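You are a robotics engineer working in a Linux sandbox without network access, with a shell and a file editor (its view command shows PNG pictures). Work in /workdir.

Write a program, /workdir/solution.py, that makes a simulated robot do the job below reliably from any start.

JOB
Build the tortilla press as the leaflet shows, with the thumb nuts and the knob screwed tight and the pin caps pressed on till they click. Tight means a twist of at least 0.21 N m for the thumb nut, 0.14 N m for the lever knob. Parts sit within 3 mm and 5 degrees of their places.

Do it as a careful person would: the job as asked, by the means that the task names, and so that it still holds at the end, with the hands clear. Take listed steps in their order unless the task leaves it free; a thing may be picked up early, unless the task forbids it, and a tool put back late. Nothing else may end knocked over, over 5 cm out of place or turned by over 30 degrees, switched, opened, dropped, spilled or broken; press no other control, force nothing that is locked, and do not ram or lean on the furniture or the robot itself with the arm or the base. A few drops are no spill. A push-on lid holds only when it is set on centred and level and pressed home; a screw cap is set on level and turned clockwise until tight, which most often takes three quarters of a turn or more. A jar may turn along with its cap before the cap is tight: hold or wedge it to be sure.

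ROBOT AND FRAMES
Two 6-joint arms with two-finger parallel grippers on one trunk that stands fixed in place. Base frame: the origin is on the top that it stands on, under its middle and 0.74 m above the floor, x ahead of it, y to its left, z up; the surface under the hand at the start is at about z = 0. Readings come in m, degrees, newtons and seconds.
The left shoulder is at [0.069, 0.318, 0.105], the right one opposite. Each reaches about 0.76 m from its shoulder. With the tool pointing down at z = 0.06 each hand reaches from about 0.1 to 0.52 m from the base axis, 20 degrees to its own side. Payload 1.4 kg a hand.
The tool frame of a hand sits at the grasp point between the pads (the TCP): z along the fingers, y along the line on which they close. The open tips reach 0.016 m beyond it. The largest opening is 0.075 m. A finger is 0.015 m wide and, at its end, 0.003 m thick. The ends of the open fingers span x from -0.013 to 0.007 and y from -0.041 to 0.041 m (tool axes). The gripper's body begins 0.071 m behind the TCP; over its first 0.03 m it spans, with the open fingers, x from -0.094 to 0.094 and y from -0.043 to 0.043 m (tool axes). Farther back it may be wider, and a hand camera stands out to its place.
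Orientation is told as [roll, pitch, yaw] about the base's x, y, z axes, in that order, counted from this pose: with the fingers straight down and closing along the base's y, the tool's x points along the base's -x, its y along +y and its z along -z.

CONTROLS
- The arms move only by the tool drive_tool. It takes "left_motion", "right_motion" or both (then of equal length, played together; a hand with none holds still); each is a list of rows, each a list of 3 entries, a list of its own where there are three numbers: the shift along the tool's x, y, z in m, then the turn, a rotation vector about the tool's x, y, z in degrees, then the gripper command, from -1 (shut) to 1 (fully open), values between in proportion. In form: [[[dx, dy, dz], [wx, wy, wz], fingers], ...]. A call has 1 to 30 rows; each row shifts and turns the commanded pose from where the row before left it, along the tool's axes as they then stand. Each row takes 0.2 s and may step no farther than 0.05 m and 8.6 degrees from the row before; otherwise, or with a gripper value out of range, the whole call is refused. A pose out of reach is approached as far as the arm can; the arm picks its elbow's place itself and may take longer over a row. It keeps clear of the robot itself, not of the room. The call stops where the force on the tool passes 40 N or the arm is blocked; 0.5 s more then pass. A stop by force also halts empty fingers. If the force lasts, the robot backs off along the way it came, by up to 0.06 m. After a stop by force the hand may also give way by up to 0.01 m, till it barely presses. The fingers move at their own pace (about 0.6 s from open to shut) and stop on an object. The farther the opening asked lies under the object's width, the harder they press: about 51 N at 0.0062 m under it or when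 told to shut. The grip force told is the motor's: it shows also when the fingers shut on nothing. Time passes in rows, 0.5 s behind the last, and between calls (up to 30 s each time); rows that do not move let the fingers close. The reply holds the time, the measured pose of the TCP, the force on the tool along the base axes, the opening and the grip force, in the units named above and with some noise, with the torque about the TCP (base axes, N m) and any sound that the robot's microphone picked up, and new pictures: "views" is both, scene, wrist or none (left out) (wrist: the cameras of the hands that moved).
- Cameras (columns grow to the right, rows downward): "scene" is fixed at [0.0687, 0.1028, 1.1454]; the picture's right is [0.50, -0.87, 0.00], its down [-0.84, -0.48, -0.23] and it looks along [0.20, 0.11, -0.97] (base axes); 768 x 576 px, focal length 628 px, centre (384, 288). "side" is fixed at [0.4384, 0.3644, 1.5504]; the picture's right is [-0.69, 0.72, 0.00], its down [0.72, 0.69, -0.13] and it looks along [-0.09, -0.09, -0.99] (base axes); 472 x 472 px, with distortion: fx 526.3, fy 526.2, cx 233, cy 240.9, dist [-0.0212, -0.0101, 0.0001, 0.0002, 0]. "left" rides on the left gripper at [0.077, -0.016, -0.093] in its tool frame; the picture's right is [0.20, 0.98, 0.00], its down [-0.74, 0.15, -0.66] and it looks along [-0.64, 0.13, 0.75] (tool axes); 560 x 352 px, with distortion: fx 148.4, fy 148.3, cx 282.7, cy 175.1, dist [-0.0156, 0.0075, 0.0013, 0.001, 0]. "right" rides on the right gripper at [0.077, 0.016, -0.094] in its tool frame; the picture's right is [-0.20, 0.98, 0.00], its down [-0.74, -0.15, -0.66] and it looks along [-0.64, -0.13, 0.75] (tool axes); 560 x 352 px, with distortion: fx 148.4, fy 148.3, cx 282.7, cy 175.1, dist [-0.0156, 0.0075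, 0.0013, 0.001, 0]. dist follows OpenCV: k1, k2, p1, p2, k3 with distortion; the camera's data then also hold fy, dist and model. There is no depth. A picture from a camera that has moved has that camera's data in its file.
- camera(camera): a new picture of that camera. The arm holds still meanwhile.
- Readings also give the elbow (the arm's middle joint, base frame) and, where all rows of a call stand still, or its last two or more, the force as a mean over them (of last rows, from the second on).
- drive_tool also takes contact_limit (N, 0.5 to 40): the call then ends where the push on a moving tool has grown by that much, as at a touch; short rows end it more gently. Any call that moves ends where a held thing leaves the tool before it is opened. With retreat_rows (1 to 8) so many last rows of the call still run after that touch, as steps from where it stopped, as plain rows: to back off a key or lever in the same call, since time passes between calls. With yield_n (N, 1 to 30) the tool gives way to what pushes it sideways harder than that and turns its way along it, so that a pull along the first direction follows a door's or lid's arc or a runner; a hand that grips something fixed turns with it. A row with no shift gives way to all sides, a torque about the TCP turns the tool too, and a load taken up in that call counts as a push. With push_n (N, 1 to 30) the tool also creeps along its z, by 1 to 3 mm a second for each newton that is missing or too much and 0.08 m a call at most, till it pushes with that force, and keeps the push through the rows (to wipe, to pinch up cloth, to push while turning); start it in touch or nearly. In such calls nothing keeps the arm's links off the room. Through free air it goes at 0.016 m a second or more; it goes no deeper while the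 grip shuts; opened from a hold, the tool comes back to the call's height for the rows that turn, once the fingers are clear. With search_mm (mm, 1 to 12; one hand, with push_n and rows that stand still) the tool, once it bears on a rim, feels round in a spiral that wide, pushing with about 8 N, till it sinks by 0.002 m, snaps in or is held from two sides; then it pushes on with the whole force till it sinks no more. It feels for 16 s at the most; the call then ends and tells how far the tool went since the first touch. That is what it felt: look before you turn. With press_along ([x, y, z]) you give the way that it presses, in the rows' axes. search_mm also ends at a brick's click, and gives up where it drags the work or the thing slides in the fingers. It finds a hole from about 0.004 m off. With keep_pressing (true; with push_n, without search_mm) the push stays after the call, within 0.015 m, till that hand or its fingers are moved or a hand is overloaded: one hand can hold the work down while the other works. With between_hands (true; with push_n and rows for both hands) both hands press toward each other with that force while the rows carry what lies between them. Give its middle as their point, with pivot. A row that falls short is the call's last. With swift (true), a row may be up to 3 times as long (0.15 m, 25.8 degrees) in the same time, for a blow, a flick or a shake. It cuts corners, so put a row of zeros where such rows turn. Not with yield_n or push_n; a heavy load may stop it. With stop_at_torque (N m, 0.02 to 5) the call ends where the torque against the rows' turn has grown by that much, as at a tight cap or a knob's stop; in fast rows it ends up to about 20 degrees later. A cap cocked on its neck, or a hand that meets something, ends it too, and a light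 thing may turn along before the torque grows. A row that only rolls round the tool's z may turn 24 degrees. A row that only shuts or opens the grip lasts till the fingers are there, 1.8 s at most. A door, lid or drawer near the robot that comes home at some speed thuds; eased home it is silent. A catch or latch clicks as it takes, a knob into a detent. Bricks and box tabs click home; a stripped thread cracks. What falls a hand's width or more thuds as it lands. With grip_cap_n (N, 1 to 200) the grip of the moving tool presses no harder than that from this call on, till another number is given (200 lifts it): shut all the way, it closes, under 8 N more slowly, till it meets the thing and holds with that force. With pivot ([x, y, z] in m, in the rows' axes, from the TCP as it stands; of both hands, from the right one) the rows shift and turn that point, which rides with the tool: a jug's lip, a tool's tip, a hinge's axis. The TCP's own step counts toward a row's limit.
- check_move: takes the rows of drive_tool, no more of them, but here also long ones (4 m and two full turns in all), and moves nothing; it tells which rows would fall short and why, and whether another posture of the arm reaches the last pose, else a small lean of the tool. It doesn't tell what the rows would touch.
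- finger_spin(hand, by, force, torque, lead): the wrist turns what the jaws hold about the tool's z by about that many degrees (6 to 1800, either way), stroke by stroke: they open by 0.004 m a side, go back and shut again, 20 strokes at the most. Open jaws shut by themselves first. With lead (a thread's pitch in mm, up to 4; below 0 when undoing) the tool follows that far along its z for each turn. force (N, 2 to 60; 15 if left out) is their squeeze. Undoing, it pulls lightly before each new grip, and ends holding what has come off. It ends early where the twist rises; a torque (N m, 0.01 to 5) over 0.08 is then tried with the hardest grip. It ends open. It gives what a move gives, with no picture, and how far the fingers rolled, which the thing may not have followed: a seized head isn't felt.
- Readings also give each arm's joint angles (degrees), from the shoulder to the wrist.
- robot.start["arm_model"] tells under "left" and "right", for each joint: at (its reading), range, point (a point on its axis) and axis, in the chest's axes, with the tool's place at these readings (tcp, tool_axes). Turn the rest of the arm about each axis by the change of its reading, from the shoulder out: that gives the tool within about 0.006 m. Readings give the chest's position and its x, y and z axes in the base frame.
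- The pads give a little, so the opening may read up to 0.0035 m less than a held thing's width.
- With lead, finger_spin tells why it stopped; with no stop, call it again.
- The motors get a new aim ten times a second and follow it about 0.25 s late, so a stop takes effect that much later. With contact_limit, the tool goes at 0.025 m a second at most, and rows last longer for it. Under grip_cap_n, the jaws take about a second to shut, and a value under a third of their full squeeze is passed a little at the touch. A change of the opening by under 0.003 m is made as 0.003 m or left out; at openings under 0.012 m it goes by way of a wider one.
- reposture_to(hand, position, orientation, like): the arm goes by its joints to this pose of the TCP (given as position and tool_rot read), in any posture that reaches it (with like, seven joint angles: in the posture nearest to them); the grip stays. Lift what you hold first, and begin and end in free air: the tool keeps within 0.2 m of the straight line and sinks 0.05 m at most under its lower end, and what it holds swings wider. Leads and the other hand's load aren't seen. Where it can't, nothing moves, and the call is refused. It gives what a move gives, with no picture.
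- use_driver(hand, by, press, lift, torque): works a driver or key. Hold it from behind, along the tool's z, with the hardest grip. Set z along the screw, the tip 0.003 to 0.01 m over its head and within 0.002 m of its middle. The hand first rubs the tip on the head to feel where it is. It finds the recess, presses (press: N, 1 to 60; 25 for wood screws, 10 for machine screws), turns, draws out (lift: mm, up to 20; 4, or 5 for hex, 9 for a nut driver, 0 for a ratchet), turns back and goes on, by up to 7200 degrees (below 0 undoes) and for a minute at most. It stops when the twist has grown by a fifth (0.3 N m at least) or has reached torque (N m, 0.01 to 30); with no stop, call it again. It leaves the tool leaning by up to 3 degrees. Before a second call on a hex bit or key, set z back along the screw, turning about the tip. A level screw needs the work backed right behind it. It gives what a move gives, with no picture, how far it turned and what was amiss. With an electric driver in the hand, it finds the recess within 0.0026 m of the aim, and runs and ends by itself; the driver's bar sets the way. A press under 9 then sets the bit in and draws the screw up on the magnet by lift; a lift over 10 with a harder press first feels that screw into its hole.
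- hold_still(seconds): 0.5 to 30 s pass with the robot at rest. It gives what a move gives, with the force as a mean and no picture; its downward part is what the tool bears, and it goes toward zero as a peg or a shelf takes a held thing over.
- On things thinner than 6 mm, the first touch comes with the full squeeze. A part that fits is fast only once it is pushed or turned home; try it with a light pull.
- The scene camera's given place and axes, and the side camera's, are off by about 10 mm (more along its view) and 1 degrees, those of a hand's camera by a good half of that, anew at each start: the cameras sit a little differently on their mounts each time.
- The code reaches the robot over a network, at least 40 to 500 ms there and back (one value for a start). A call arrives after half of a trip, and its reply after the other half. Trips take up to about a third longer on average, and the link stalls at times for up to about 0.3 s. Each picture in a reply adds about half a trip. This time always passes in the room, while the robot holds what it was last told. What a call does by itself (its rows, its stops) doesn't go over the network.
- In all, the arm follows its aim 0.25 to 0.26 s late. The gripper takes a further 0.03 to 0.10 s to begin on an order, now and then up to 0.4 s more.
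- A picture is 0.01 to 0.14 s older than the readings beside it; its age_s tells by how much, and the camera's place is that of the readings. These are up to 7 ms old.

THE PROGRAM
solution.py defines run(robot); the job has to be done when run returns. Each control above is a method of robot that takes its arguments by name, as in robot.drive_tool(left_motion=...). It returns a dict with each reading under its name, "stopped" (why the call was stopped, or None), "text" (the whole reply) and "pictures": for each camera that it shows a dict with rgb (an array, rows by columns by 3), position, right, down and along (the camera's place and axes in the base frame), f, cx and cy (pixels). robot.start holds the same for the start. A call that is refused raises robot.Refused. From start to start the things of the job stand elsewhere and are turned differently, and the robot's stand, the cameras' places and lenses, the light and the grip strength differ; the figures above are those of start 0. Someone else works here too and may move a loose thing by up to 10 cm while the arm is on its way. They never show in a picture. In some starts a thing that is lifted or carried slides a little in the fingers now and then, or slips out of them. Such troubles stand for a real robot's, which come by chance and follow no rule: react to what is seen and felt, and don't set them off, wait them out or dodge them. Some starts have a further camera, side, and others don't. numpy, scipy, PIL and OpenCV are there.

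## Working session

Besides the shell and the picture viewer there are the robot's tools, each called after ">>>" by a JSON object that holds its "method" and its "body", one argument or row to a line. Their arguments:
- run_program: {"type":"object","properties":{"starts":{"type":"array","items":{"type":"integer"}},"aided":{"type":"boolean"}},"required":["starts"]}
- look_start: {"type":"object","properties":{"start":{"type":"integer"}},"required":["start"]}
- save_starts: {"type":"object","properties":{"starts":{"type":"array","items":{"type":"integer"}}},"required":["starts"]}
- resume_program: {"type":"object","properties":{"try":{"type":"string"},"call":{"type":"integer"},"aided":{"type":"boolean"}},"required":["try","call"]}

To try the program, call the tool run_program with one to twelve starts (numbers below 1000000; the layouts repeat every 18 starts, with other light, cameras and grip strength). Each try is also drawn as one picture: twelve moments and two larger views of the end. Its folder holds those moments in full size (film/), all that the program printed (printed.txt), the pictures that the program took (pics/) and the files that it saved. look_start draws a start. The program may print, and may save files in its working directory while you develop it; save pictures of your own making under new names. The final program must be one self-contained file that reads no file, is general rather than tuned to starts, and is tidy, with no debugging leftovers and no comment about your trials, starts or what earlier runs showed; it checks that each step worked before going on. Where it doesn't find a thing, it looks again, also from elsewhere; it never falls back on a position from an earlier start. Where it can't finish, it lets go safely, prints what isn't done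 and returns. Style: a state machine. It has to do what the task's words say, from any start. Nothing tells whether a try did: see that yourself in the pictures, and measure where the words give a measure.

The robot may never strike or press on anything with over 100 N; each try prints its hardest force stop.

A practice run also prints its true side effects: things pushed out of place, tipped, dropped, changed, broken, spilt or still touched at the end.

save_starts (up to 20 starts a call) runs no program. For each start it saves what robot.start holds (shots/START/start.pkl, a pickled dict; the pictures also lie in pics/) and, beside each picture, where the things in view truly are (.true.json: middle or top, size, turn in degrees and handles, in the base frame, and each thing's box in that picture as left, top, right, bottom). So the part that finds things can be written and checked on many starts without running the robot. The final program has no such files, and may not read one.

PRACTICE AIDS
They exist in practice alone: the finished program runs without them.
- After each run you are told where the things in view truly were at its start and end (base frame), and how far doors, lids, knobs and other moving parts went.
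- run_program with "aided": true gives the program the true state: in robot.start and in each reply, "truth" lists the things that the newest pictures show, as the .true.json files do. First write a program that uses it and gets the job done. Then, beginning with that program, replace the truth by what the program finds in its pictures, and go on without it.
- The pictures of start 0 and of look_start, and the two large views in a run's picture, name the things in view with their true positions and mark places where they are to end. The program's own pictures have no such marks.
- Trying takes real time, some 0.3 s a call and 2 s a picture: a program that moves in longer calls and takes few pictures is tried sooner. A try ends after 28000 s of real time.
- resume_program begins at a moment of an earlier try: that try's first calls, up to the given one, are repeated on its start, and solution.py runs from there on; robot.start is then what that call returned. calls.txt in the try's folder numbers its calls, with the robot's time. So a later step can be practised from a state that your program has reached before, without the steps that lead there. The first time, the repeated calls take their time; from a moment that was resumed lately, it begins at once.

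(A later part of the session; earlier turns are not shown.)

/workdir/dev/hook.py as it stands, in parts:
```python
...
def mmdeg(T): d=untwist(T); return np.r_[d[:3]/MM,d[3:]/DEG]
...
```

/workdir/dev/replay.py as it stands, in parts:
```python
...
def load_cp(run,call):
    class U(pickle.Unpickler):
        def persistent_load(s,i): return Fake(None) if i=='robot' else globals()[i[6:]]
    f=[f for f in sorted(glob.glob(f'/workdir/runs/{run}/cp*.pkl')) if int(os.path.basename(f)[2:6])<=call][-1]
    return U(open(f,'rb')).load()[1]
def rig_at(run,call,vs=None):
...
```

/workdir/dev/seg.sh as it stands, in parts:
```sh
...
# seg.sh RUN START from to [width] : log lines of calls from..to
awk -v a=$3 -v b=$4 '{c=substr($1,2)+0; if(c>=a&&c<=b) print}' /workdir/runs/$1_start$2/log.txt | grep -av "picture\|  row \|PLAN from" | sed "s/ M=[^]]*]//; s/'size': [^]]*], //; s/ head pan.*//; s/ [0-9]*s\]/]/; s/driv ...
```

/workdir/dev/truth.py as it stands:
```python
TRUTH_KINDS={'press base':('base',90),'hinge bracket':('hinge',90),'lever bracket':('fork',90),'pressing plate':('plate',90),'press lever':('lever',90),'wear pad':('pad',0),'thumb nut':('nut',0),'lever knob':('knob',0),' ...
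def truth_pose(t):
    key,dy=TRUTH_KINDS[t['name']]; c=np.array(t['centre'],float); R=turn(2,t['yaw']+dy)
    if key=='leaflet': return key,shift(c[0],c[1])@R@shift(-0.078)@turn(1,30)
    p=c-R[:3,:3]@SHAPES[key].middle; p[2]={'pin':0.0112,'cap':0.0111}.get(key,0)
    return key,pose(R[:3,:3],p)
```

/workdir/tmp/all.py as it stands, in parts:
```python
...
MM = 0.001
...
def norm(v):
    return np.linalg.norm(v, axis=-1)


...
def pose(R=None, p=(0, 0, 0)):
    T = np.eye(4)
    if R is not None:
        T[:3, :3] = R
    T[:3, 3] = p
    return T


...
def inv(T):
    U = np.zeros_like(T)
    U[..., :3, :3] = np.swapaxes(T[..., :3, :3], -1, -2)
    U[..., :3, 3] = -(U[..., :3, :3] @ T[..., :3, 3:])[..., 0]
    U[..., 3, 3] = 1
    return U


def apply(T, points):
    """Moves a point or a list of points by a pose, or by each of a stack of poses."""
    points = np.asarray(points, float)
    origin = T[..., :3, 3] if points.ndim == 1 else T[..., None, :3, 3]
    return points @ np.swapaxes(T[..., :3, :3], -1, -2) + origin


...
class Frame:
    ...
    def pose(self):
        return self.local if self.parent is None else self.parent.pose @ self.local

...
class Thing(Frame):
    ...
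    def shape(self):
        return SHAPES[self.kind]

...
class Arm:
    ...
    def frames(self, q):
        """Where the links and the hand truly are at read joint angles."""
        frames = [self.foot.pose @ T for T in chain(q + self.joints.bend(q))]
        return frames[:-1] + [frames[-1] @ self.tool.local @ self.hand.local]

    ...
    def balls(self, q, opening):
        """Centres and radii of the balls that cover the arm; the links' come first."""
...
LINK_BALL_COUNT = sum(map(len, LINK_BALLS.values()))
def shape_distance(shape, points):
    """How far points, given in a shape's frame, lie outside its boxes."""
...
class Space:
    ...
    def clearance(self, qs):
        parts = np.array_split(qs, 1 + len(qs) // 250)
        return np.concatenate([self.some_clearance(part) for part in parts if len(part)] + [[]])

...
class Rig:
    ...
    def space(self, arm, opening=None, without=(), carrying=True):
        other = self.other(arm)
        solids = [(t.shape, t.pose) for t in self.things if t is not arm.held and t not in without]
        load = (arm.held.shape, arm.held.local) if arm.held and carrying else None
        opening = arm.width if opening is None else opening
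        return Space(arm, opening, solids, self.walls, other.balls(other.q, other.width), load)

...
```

```bash
cd /workdir; grep -E '^\[(90[3-9]|91[01]) ' runs/055_start117/log.txt | grep -v -E 'row [0-9]+ \[|picture' | sed -E 's/head pan.*//; s/ +/ /g; s/ sd \[.*//' | cut -c1-420; cat src/s05* | sed -n 1,215p; grep -h -o -E "the (left|right) [a-z ]+ leant on [a-z ]+, up to [0-9]+ N" runs/0{48,55}_*/log.txt | sort | uniq -c; grep -l "leant" runs/0{48,55}_*/log.txt
```

```text
[903 2408s] see base OK 0.46/758 0.46/761 0.47/762 d [-0.1 0.5 0.2 0. 0. 0. ]
[903 2408s] see knob OK 0.58/89 0.59/87 0.60/88 d [-0.1 0.2 0.1 0.1 0.1 0. ]
[903 2408s] SITS insert True 0.7 [-0.65 -0.01 0.25 -0.05 -0.17 -0.08]
[904 2410s] drive_tool l n=4 p=[420.94 97.82 147.69] lag=[-0.1 0.2 -0.2] dq=[-0.19 -0.19 -0.01 0.38 0.09 -0. ] F=[0.5, 0.2, -0.4] M=[0.04, 0.01, 0.01] w=42.1/0.0 
[905 2412s] drive_tool l n=6 p=[419.91 98.14 182.21] lag=[-1.23 -0.25 -0.25] dq=[-0.44 -0.6 0.58 -0.11 0.41 -0.1 ] F=[-1.6, 0.3, -0.8] M=[0.0, -0.04, -0.02] w=42.1/0.0 
[906 2413s] see base OK 0.51/824 0.51/822 0.51/813 d [-0.5 -0.5 -0.4 0. 0. -0.1]
[906 2413s] see lever OK 0.50/329 d [-0. -0.1 -0.1 -0. 0. -0. ]
[906 2413s] see knob OK 0.58/102 d [ 0.1 0.2 -0.5 0.3 0.2 0. ]
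[906 2413s] SITS check_seat True 0.5 [-0.45 -0.09 -0.07 0.38 0.04 -0.06]
[907 2414s] hold_still {'seconds': 0.5} 
[907 2414s] CHECKPOINT fit done=13
[907 2414s] STATE tighten knob
[908 2419s] drive_tool l n=15 p=[443.19 80.3 174.64] lag=[ 19.78 -13.32 9.19] dq=[-0.25 -0.94 0.2 -5.78 -0.28 0.33] F=[-2.8, 1.4, -2.4] M=[-0.24, -0.39, -0.02] w=49.1/0.1 
[909 2419s] see base MOVED 0.45/1321 0.47/1316 0.49/1317 d [-2.1 0.5 -0.4 0.5 0.1 -0.4]
[909 2419s] see lever OK 0.54/558 d [ 1. -0.4 0.2 0. 0.3 -0.3]
[909 2419s] see knob OK 0.50/78 d [ 1. -0.3 -0.3 0. 0.2 0. ]
[910 2424s] drive_tool l n=17 p=[448.67 79.69 174.47] lag=[ 23.76 -13.32 13.9 ] dq=[-0.16 -1.2 -0.28 -6.29 0.2 -0.09] F=[0.9, -0.8, 0.5] M=[-0.21, -0.37, 0.03] w=48.9/0.1 
[911 2425s] drive_tool l n=16 p=[444.53 81.46 173.39] lag=[ 19.26 -12.22 12.5 ] dq=[ -0.29 -2.57 0.56 -10.33 0.29 -0.32] F=[-4.0, 1.7, -0.7] M=[-0.18, -0.25, 0.01] w=48.9/0.0 left hand out of reach, approached as far as the arm can: row 2 (row 2: joint 4 at its end (1 is at the shoulder); short by 0.005 m and 2.0 degrees)
[911 2425s] PLAN from [-30.6 30. -37.2 80.8 14.1 -80.3] now [-30.8 29.4 -36.2 81. 14.2 -80.5]
[911 2425s] TROUBLE the left hand met something
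[911 2425s] STATE recover knob
# ---------------------------------------------------------------------------------------------
# The arms. Joint angles are the six that move, counted alike for both arms.
# ---------------------------------------------------------------------------------------------

SIDES = {"left": 1, "right": -1}
MOUNTS = {name: shift(0.06, 0.3 * side, 0.105) for name, side in SIDES.items()}
DOWN = np.diag([-1.0, 1.0, -1.0, 1.0])
JOINT_AXES = (2, 1, 1, 1, 2, 0)
LINKS = (shift(), shift(0.02), shift(z=0.264), shift(0.245, 0, 0.06), shift(0.074), shift())
FLANGE = shift(0.1663, 0, -0.044) @ turn(1, 90)
UPPER_ARM, FOREARM, FOREARM_ANGLE = 0.264, np.hypot(0.245, 0.06), np.arctan2(0.06, 0.245)
GRAVITY = -9.81 * Z
LINK_WEIGHTS = [(1, (0, 0, 0.132), 1.2 * GRAVITY), (2, (0.12, 0, 0.05), 0.9 * GRAVITY),
                (3, (0.06, 0, 0.04), 0.45 * GRAVITY), (4, (0.02, 0, 0), 0.35 * GRAVITY),
                (6, (-0.035, 0, -0.1), 0.7 * GRAVITY)]
NM_PER_DEGREE = np.array([1.4, 1.4, 1.4, 0.175, 0.175, 0.175])
SAG_PER_NM = np.array([0, 0.05, 0.05, 0.45, 0.9, 0.2])
SWIVEL_PLAY = 0.11
CAMERA_AXES = np.array([[0.2024, 0.9793, 0], [-0.7387, 0.1523, -0.6566], [-0.643, 0.1324, 0.7544]])
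FULL_OPENING = 0.075
PINCH = np.array([0, 0, 0.01])

# Balls that cover the arm, as (x, y, z, radius) in a link's frame, and those of one finger (mm).
LINK_BALLS = {
    1: [(0, 0, z, 0.05) for z in (0.06, 0.12, 0.18, 0.23)],
    2: [(0, 0, 0, 0.06), (0, 0, 0.055, 0.055)] + [(x, 0, 0.06, 0.045) for x in (0.06, 0.11, 0.16, 0.21)],
    3: [(0, 0, 0, 0.048), (0.03, 0, 0.06, 0.038), (0.074, 0, 0.04, 0.04), (0.074, 0, 0.075, 0.043)],
}
FINGER_BALLS = np.array([
    (x, r, z, r) for z, r, back, count in ((14.4, 1.5, -6.5, 3), (8, 2.1, -11.5, 4), (2, 2.6, -17, 4),
                                           (-5, 3.2, -23.5, 4), (-13, 4, -31, 4), (-23, 6, -41, 4),
                                           (-34, 8.5, -52, 3), (-47, 12, -66, 3), (-62, 12.7, -90, 4))
    for x in np.linspace(back + r, 6.2 - r, count)]) * MM
PALM_BALLS = np.array(
    [(x, y, -86, 16) for x in (-72, -51, -30, -9) for y in (-31, -10, 10, 31)]
    + [(x, y, z, 4) for x in (-85, 4) for y in (-44, 44) for z in (-75, -97)]
    + [(-86, y, -71, 9) for y in (-34, -17, 0, 17, 34)]) * MM
MOTOR_BALLS = np.array([(-44, 0, z, 34) for z in (-110, -135, -160, -185)]) * MM


def chain(q):
    """The frames of the six links and of the tool in the arm's foot; q may be a stack."""
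    q = np.asarray(q, float)
    frames, T = [], np.eye(4)
    for i, (link, axis) in enumerate(zip(LINKS, JOINT_AXES)):
        T = T @ link @ turn(axis, q[..., i])
        frames.append(T)
    return frames + [T @ FLANGE]


def shoulder_and_elbow(out, up):
    """The two angles (radians) that bring the forearm's end there; NaN where it is too far."""
    far = np.hypot(out, up)
    with np.errstate(invalid="ignore"):
        shoulder = np.arccos((UPPER_ARM ** 2 + far ** 2 - FOREARM ** 2) / (2 * UPPER_ARM * far))
        elbow = np.arccos((UPPER_ARM ** 2 + FOREARM ** 2 - far ** 2) / (2 * UPPER_ARM * FOREARM))
    return np.arctan2(out, up) - shoulder, np.pi / 2 - elbow + FOREARM_ANGLE


def unchain(T):
    """The joint angles for tool poses given in the arm's foot."""
    wrist = T @ inv(FLANGE)
    x, y, z = np.moveaxis(wrist[..., :3, 3], -1, 0)
    swivel = np.arctan2(y, x)
    M = turn(2, -swivel / DEG) @ wrist
    pitch = np.arctan2(-M[..., 2, 0], M[..., 0, 0])
    pitch = np.where(pitch < -np.pi / 2, pitch + 2 * np.pi, pitch)
    shoulder, elbow = shoulder_and_elbow(np.hypot(x, y) - 0.02 - 0.074 * np.cos(pitch),
                                         z + 0.074 * np.sin(pitch))
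    return np.stack([swivel, shoulder, elbow, pitch - shoulder - elbow,
                     np.arcsin(np.clip(M[..., 1, 0], -1, 1)),
                     np.arctan2(-M[..., 1, 2], M[..., 1, 1])], -1) / DEG


def body_jacobian(q):
    """The tool's twist, in its own axes, for a degree of each joint."""
    *links, tool = chain(q)
    columns = [adjoint(inv(tool) @ link)[:, 3 + axis] for link, axis in zip(links, JOINT_AXES)]
    return np.array(columns).T * DEG


def joint_torques(q, forces):
    """The joints' torques under forces, each a link's number, a point in it and a vector."""
    frames = chain(q)
    torques = np.zeros(np.shape(q))
    for link, centre, force in forces:
        point = apply(frames[link], centre)
        for joint in range(min(link + 1, 6)):
            (x, y, z), axis = (point - frames[joint][..., :3, 3]).T, frames[joint][..., :3, JOINT_AXES[joint]].T
            torques[..., joint] += (axis[0] * (y * force[2] - z * force[1]) + axis[1] * (z * force[0] - x * force[2])
                                    + axis[2] * (x * force[1] - y * force[0])).T
    return torques


class Joints(Frame):
    """The tool in the arm's foot: the read angles plus their offsets, sag and gear play."""

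    def __init__(self, belief, foot, q):
        self.offsets, self.sag = np.zeros(6), SAG_PER_NM.copy()
        self.q, self.play, self.load = q, 0.0, []
        deviations = np.r_[0.5, 1, 1.5, 2.5, 2, 3.5, SAG_PER_NM * 0.3 + 0.005]
        super().__init__(belief, foot, None, np.diag(deviations ** 2))
        self.move_to(q)

    def bend(self, q):
        return self.offsets + self.sag * joint_torques(q, LINK_WEIGHTS + self.load) + np.eye(6)[0] * self.play

    def own_jacobian(self):
        J = body_jacobian(self.q + self.bend(self.q))
        return np.c_[J, J * joint_torques(self.q, LINK_WEIGHTS + self.load)]

    def correct(self, error):
        self.offsets, self.sag = self.offsets + error[:6], self.sag + error[6:]
        self.move_to(self.q)

    def move_to(self, q):
        self.play = np.clip(self.play - (q[0] - self.q[0]), -SWIVEL_PLAY, SWIVEL_PLAY)
        self.q = q
        self.local = chain(q + self.bend(q))[-1]


class Arm:
    def __init__(self, belief, name, reply):
        self.name, self.side, self.mount = name, SIDES[name], MOUNTS[name]
        self.low = np.array([-160.5 - 12.5 * self.side, -88, -68, -88, -88, -118])
        self.high = np.array([160.5 - 12.5 * self.side, 118, 85, 88, 88, 118])
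        self.aim = self.read_angles(reply)
        self.foot = Frame(belief, None, self.mount, spread((7, 7, 3), (0.7, 0.7, 0.5)))
        self.joints = Joints(belief, self.foot, self.aim)
        self.tool = Frame(belief, self.joints, shift(), spread((0.2, 0.2, 0.4), 0.08))
        self.hand = Frame(belief, self.tool, shift(), spread(0.4, 0.12))
        axes = CAMERA_AXES * np.array([[self.side, 1, 1], [1, self.side, 1], [1, self.side, 1]])
        seat = pose(Rotation.from_matrix(axes.T).as_matrix(), (0.0777, -0.016 * self.side, -0.0943))
        self.camera = Frame(belief, self.hand, seat, spread((3.5, 4.5, 9), 0.4))
        self.lens = Picture(reply["pictures"][name])
        self.opening = self.width = reply[name + "_width"]
        self.held, self.mishaps = None, []
        self.aim_known = False
        self.bias = np.zeros(6)
        self.finger_fits = 0

    @property
    def q(self):
        return self.joints.q

    def read_angles(self, reply):
        roll, pitch, yaw = reply[self.name + "_tool_rot"]
        T = shift(*reply[self.name + "_position"]) @ turn(2, yaw) @ turn(1, pitch) @ turn(0, roll) @ DOWN
        q = unchain(inv(self.mount) @ T)
        if not np.isfinite(q).all():
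            a, s = reply[self.name + "_joint angles"], -self.side
            q = np.array([s * a[0], a[1], a[3] - 90, a[4], -s * (a[5] - 90), s * a[6]])
        return q

    def take_reading(self, reply):
        q = self.read_angles(reply)
        moved = np.abs(q - self.q)
        self.width = reply[self.name + "_width"]
        self.joints.move_to(q)
        if moved.max() > 0.12:
            keep = np.exp(-moved.max() / 15 - 0.03)
            swivel = body_jacobian(q)[:, 0] * min(moved[0], 0.06)
            self.hand.local = twist(untwist(self.hand.local) * keep)
            self.hand.blur(spread(0.4, 0.12) * (1 - keep ** 2) + np.outer(swivel, swivel) * keep, keep)

    @contextmanager
    def supposing(self, q):
        """Believes for a while that the arm stands at other joint angles."""
        joints = self.joints
        before = joints.q, joints.play, joints.local
        joints.move_to(q)
        yield
        joints.q, joints.play, joints.local = before

    def as_read(self, q):
        """The tool pose that the robot reads, and is told, for joint angles."""
        return self.mount @ chain(q)[-1]

    def command(self, q, push=None):
        """The aim that brings the soft joints to q under their load, pushing with a force if told."""
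        aim = q + self.bias - joint_torques(q, self.joints.load) / NM_PER_DEGREE
        if push is not None:
            aim += joint_torques(q, [(6, PINCH, push)]) * (1 / NM_PER_DEGREE + self.joints.sag)
        return aim

    def frames(self, q):
        """Where the links and the hand truly are at read joint angles."""
        frames = [self.foot.pose @ T for T in chain(q + self.joints.bend(q))]
        return frames[:-1] + [frames[-1] @ self.tool.local @ self.hand.local]

    def solve(self, T):
        """The read joint angles that put the hand truly at T; NaN where it is out of reach."""
        true = unchain(inv(self.foot.pose) @ T @ inv(self.tool.local @ self.hand.local))
        return true - self.joints.bend(true - self.joints.offsets)

    def slack(self, q):
        """How many degrees the joints stay inside their limits."""
        return np.nan_to_num(np.minimum(q - self.low, self.high - q).min(-1), nan=-99)

    def hand_balls(self, opening):
        """The balls that cover the hand; the palm's come first."""
        lens = self.camera.local[:3, 3] - self.camera.local[:3, 2] * 0.011
        stalk = [np.r_[lens + share * ((-0.044, 0, -0.12) - lens), 0.009] for share in (0.22, 0.4, 0.58)]
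        finger = FINGER_BALLS + (0, opening / 2, 0, 0)
        return np.vstack([PALM_BALLS, finger, finger * (1, -1, 1, 1), MOTOR_BALLS, np.r_[lens, 0.024], stalk])

    def balls(self, q, opening):
        """Centres and radii of the balls that cover the arm; the links' come first."""
        frames = self.frames(q)
        groups = [(frames[i], np.array(balls)) for i, balls in LINK_BALLS.items()]
        groups.append((frames[-1], self.hand_balls(opening)))
        return (np.concatenate([apply(T, balls[:, :3]) for T, balls in groups], -2),
                np.concatenate([balls[:, 3] for _, balls in groups]))


      2 the left upper arm leant on something, up to 14 N
      1 the left upper arm leant on something, up to 25 N
runs/055_start117/log.txt
```

```bash
cd /workdir/dev; export OMP_NUM_THREADS=1; cat > t_ua.py <<'EOF'
from replay import *
job,v,p=rig_at('055_start117',671); arm=job.arms[0]
print('offsets',arm.joints.offsets,arm.joints.sag,'foot',mmdeg(inv(arm.mount)@arm.foot.pose) if 'mmdeg' in globals() else arm.foot.pose[:3,3])
for q in ([-60.5,63.1,-60.4,61.6,-0.5,-2.5],[-60.3,62.4,-63.7,62.8,-0.8,-2.2],[-60.2,64.3,-63.5,63,0,-2]):
    q=np.array(q,float); c,r=arm.balls(q,0.04)
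    print(q,job.space(arm,0.04,[t for t in job.things if t.kind=='pad']).clearance(q[None])/MM)
    for t in job.things:
        d=shape_distance(t.shape,apply(inv(t.pose),c[:LINK_BALL_COUNT]))-r[:LINK_BALL_COUNT]
        if d.min()<0.05: print('  ',t.kind,d.argmin(),round(d.min()/MM),c[d.argmin()].round(3))
    print('  walls',job.walls)
import glob
for f in sorted(glob.glob('/workdir/runs/0[45][85]_start1*/joints.txt')):
    run=f.split('/')[-2]; job=load_cp(run,9999); out=[]
    for a in job.arms:
        J=np.array([[float(x) for x in l.split()[1:]] for l in open(f) if l.startswith(a.name)])
        q,aim=J[:,3:9],J[:,9:15]; i=aim[:,3].argmax()
        out.append(f'{a.name} off4 {a.joints.offsets[3]:.1f} max aim {aim[i,3]:.1f} q {q[i,3]:.1f} maxq {q[:,3].max():.1f} | min q3 {q[:,2].min():.1f} off3 {a.joints.offsets[2]:.1f}')
    print(run,*out)
EOF
python t_ua.py; grep -n "leant" ../runs/055_start117/log.txt | cut -c1-60
```

```text
offsets [0.0128 0.2352 0.1199 6.3571 0.5341 0.2529] [0.     0.0338 0.0488 0.6296 0.8593 0.2003] foot [0.0864 0.2936 0.0997]
[-60.5  63.1 -60.4  61.6  -0.5  -2.5] [3.8893]
   fork 2 23 [0.175 0.136 0.181]
  walls [0.6843 0.7992 0.5938]
[-60.3  62.4 -63.7  62.8  -0.8  -2.2] [24.7058]
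   fork 2 25 [0.175 0.137 0.183]
  walls [0.6843 0.7992 0.5938]
[-60.2  64.3 -63.5  63.    0.   -2. ] [7.309]
   fork 2 19 [0.177 0.135 0.177]
  walls [0.6843 0.7992 0.5938]
048_start100 left off4 -0.5 max aim 87.6 q 86.5 maxq 86.7 | min q3 -63.3 off3 -0.3 right off4 -2.9 max aim 87.8 q 87.9 maxq 88.1 | min q3 -52.1 off3 -1.0
048_start101 left off4 2.2 max aim 87.8 q 86.0 maxq 86.0 | min q3 -56.0 off3 -0.2 right off4 0.6 max aim 85.0 q 85.0 maxq 85.0 | min q3 -40.7 off3 0.1
048_start102 left off4 -1.8 max aim 85.1 q 85.1 maxq 85.2 | min q3 -64.7 off3 -0.7 right off4 -0.7 max aim 85.3 q 85.3 maxq 85.3 | min q3 -60.5 off3 -0.0
048_start103 left off4 -0.3 max aim 85.0 q 84.7 maxq 84.9 | min q3 -47.1 off3 -0.2 right off4 0.9 max aim 86.5 q 86.4 maxq 86.6 | min q3 -61.3 off3 -0.3
048_start104 left off4 -2.2 max aim 85.2 q 86.2 maxq 86.4 | min q3 -50.3 off3 -0.2 right off4 0.0 max aim 85.0 q 84.7 maxq 85.3 | min q3 -35.9 off3 0.2
048_start105 left off4 -1.8 max aim 85.3 q 85.3 maxq 85.3 | min q3 -54.9 off3 -0.0 right off4 2.0 max aim 88.1 q 86.7 maxq 86.7 | min q3 -60.4 off3 -0.5
048_start106 left off4 2.7 max aim 85.0 q 85.0 maxq 85.0 | min q3 -60.8 off3 -0.2 right off4 -1.1 max aim 88.1 q 88.1 maxq 88.1 | min q3 -63.2 off3 0.4
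048_start107 left off4 -1.9 max aim 85.0 q 84.6 maxq 84.6 | min q3 -50.8 off3 -0.1 right off4 -0.6 max aim 81.9 q 82.0 maxq 82.0 | min q3 -67.3 off3 -0.5
048_start108 left off4 2.7 max aim 87.6 q 83.6 maxq 85.8 | min q3 -59.9 off3 0.5 right off4 -2.5 max aim 83.6 q 84.0 maxq 84.0 | min q3 -62.2 off3 -0.1
048_start109 left off4 2.1 max aim 82.2 q 80.6 maxq 80.6 | min q3 -52.7 off3 -0.6 right off4 -0.2 max aim 85.5 q 85.4 maxq 85.6 | min q3 -56.3 off3 0.1
048_start110 left off4 -1.6 max aim 87.7 q 86.7 maxq 86.9 | min q3 -55.3 off3 -0.1 right off4 -1.1 max aim 81.9 q 81.9 maxq 81.9 | min q3 -70.0 off3 0.1
048_start111 left off4 1.4 max aim 85.6 q 85.5 maxq 85.7 | min q3 -50.2 off3 -0.1 right off4 -3.5 max aim 85.0 q 84.5 maxq 85.4 | min q3 -37.3 off3 0.1
055_start112 left off4 -3.1 max aim 85.6 q 85.7 maxq 85.7 | min q3 -44.6 off3 -0.9 right off4 -0.5 max aim 85.3 q 85.4 maxq 85.4 | min q3 -26.5 off3 0.4
055_start113 left off4 2.8 max aim 88.5 q 85.5 maxq 86.0 | min q3 -53.2 off3 -0.4 right off4 -2.6 max aim 87.3 q 87.5 maxq 87.5 | min q3 -42.2 off3 -0.7
055_start114 left off4 -0.4 max aim 85.0 q 85.0 maxq 85.0 | min q3 -58.1 off3 -0.2 right off4 -2.8 max aim 86.2 q 85.4 maxq 85.7 | min q3 -52.6 off3 -0.3
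055_start115 left off4 -2.5 max aim 88.0 q 87.6 maxq 87.6 | min q3 -50.7 off3 -0.0 right off4 -0.0 max aim 87.4 q 87.2 maxq 87.2 | min q3 -62.0 off3 0.2
055_start116 left off4 -2.2 max aim 85.6 q 85.5 maxq 85.6 | min q3 -61.4 off3 -0.1 right off4 -5.5 max aim 85.0 q 84.9 maxq 84.9 | min q3 -59.9 off3 -0.5
055_start117 left off4 6.3 max aim 91.3 q 81.0 maxq 84.5 | min q3 -63.7 off3 0.3 right off4 0.1 max aim 86.6 q 88.3 maxq 88.3 | min q3 -66.1 off3 0.2
055_start118 left off4 -0.5 max aim 86.6 q 85.6 maxq 85.6 | min q3 -62.5 off3 -0.3 right off4 -3.0 max aim 87.0 q 87.2 maxq 87.2 | min q3 -57.2 off3 -0.9
055_start119 left off4 2.2 max aim 86.6 q 85.5 maxq 85.8 | min q3 -59.8 off3 -0.2 right off4 0.6 max aim 81.7 q 81.7 maxq 81.7 | min q3 -48.5 off3 0.1
055_start120 left off4 -1.9 max aim 85.0 q 84.8 maxq 84.8 | min q3 -55.7 off3 -0.8 right off4 -0.6 max aim 85.6 q 85.3 maxq 85.9 | min q3 -69.1 off3 -0.1
055_start121 left off4 -0.2 max aim 85.3 q 85.6 maxq 85.6 | min q3 -46.5 off3 -0.2 right off4 0.9 max aim 86.6 q 85.8 maxq 86.1 | min q3 -51.8 off3 -0.2
055_start122 left off4 -2.2 max aim 86.7 q 86.9 maxq 86.9 | min q3 -57.3 off3 -0.1 right off4 0.1 max aim 82.0 q 82.0 maxq 82.0 | min q3 -66.4 off3 0.5
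055_start123 left off4 -1.8 max aim 85.4 q 84.8 maxq 85.1 | min q3 -57.6 off3 -0.1 right off4 1.9 max aim 88.0 q 87.6 maxq 87.6 | min q3 -50.3 off3 -0.6
1409:[674 1819s] drive_tool l n=14 p=[ 350.81 -172.5    19.6
1410:[675 1822s] drive_tool l n=14 p=[ 353.9  -178.23   42.0
1428:[676 1822s] reposture_to l n=0 p=[ 352.73 -176.44   35.
```

```bash
cd /workdir/dev; export OMP_NUM_THREADS=1; cat > t_ua.py <<'EOF'
from replay import *
job,v,p=rig_at('055_start117',671); arm=job.arms[0]
J=np.array([[float(x) for x in l.split()[1:]] for l in open('/workdir/runs/055_start117/joints.txt') if l.startswith('left')])
i0=np.abs(J[:,3:9]-[-60.3,62.4,-63.7,62.8,-0.8,-2.2]).sum(1).argmin()
for row in J[i0-7:i0+2]:
    q=row[3:9]; F=arm.frames(q); out=[]
    for t in job.things:
        if t.kind in('fork','plate','hinge'):
            for li in (1,2):
                P=apply(inv(F[li])@t.pose,t.shape.points)
                A=np.clip(P,0,[0,0,.264]) if li==1 else np.clip(P,0,[.245,0,0.06])
                d=norm(P-A); k=d.argmin()
                if d[k]<.1: out.append(f'{t.kind} link{li} {(P[k]/MM).round()} {d[k]/MM:.0f}')
    print(q.round(1),(q-row[9:15]).round(1),row[15:18],out)
EOF
python t_ua.py; ls ../runs/055_start117/film; grep -n -E "^\[67[45] " ../runs/055_start117/log.txt | grep drive | sed 's/.*w=41/w=41/' | cut -c1-600
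```

```text
[-48.7  -5.9  18.2  47.6  -3.7  39.6] [-0.  -0.2  0.1  0.4 -0.1 -0.4] [ 0.8  0.3 -0.2] []
[-60.8  55.  -52.6  62.   -0.5  -1.9] [-0.1 -2.   3.6 -1.8 -0.3  0.1] [-4.1  7.7 -2.4] ['fork link1 [ 99.   7. 172.] 99']
[-60.7  58.6 -57.4  63.7  -0.4  -2. ] [-0.1 -0.4  1.3 -0.4 -0.1  0.1] [ 2.7 -3.6  0.3] ['fork link1 [ 88.   7. 178.] 88']
[-60.7  58.7 -58.3  64.1  -0.7  -2.5] [-0.2 -0.5  1.1 -0.2 -0.3 -0.2] [ 1.6 -3.8  0.8] ['fork link1 [ 87.   7. 178.] 88']
[-60.6  63.  -61.2  62.5  -0.5  -2.2] [-0.2 -1.3  2.7 -1.  -0.4 -0.1] [ 1.3 -2.1 -0.4] ['fork link1 [ 74.   6. 185.] 74']
[-60.4  63.4 -60.9  62.1  -0.2  -2.2] [-0.1 -1.   2.4 -0.8 -0.  -0. ] [ 5.3 -9.   2.1] ['fork link1 [ 72.   6. 185.] 73', 'fork link2 [   7.    1. -100.] 100']
[-60.5  63.1 -60.4  61.6  -0.5  -2.5] [-0.2 -1.7  3.9 -1.7 -0.2 -0.2] [-4.5  8.1 -1.8] ['fork link1 [ 73.   6. 185.] 73']
[-60.3  62.4 -63.7  62.8  -0.8  -2.2] [-0.1 -3.   1.9 -1.3 -0.5 -0.1] [-1.1  1.6  0.9] ['fork link1 [ 76.   5. 184.] 76']
[-60.3  62.8 -63.1  62.8  -0.9  -2.1] [-0.   0.4  0.7 -0.1 -0.1  0.1] [ 3.9 -5.7  0.1] ['fork link1 [ 74.   5. 184.] 74']
00_0s.png
01_101s.png
02_204s.png
03_483s.png
04_714s.png
05_1057s.png
06_1372s.png
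07_1754s.png
08_1918s.png
09_2221s.png
10_2471s.png
11_2747s.png
w=41.6/0.1   the left upper arm leant on something, up to 14 N
w=41.6/0.0  stopped in row 11 (left hand): the arm was blocked (upper arm on something outside); the commanded pose is now the measured one the left upper arm leant on something, up to 25 N | stopped in row 11 (left hand): the arm was blocked (upper arm on something outside); the commanded pose is now the measured one
```

```bash
cd /workdir; ls src dev; wc -l src/*; cat dev/last.py; cat dev/build.sh
```

```text
dev:
build.sh
cams.pkl
cams2.pkl
cams3.pkl
capcrop.py
cmp.py
crop.py
e1.py
e2.py
e2b.py
e3.py
e4.py
e4b.py
e5.py
e6.py
ed.py
exp_base.py
fit.py
geo.py
hook.py
ins.py
kin.py
last.py
lib.py
lib0.py
mem.sh
mon.sh
mounts.pkl
mounts0.pkl
par.json
par0.json
par1.json
par2.json
par_ba.json
par_shapes.py
parts_p.py
plan0.py
replay.py
score.py
scr.py
seg.sh
show.sh
sum.sh
t_13.py
t_78.py
t_80.py
t_80b.py
t_85.py
t_85b.py
t_91.py
t_91b.py
t_91c.py
t_a.py
t_ba.py
t_ba2.py
t_ba_f.py
t_board.py
t_c2.py
t_cam.py
t_cap.py
t_carve.py
t_chk.py
t_chk2.py
t_chk3.py
t_chk4.py
t_close.py
t_col.py
t_crop.py
t_crop2.py
t_do.py
t_do2.py
t_edge.py
t_edge2.py
t_edge3.py
t_edge4.py
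t_edge5.py
t_edge6.py
t_feas.py
t_fing.py
t_gain.py
t_inv.py
t_inv2.py
t_k1.py
t_k2.py
t_kin0.py
t_l.py
t_l2.py
t_lens.py
t_lf.py
t_lie.py
t_lv.py
t_m.py
t_m2.py
t_map.py
t_marks.py
t_ov.py
t_ov2.py
t_pair.py
t_pick.py
t_pick2.py
t_pin.py
t_pl2.py
t_pl3.py
t_pl4.py
t_pl5.py
t_plan.py
t_pm.py
t_prof.py
t_res.py
t_rp.py
t_s1.py
t_s2.py
t_s3.py
t_s3b.py
t_s4.py
t_sag.py
t_self.py
t_sep.py
t_stale.py
t_stud.py
t_top.py
t_tumble.py
t_ua.py
t_v.py
t_x.py
t_z.py
tr.py
truth.py
viz.py
why.py
x0.py
x1.py
x10.py
x11.py
x12.py
x13.py
x14.py
x15.py
x16.py
x17.py
x18.py
x2.py
x20.py
x3.py
x4.py
x5.py
x6.py
x7.py
x8.py
x9.py

src:
s01_math.py
s02_shapes.py
s03_vision.py
s04_belief.py
s05_arm.py
s06_space.py
s07_grips.py
s08_rig.py
s09_search.py
s10_plan.py
s11_skills.py
s12_job.py
   136 src/s01_math.py
   303 src/s02_shapes.py
   233 src/s03_vision.py
   154 src/s04_belief.py
   215 src/s05_arm.py
   177 src/s06_space.py
   153 src/s07_grips.py
   260 src/s08_rig.py
   537 src/s09_search.py
   251 src/s10_plan.py
   187 src/s11_skills.py
   470 src/s12_job.py
  3076 total
LAST=99; TROUBLES=8; CALLS=1500
#!/bin/bash
# usage: build.sh [dev files...]  -> solution.py = src + hook + dev files ; no args = final
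cd /workdir
cat src/s*.py > solution.py
if [ $# -gt 0 ]; then cat dev/truth.py dev/hook.py >> solution.py; for f in "$@"; do cat dev/$f >> solution.py; done; fi
python -m py_compile solution.py && wc -l solution.py
```

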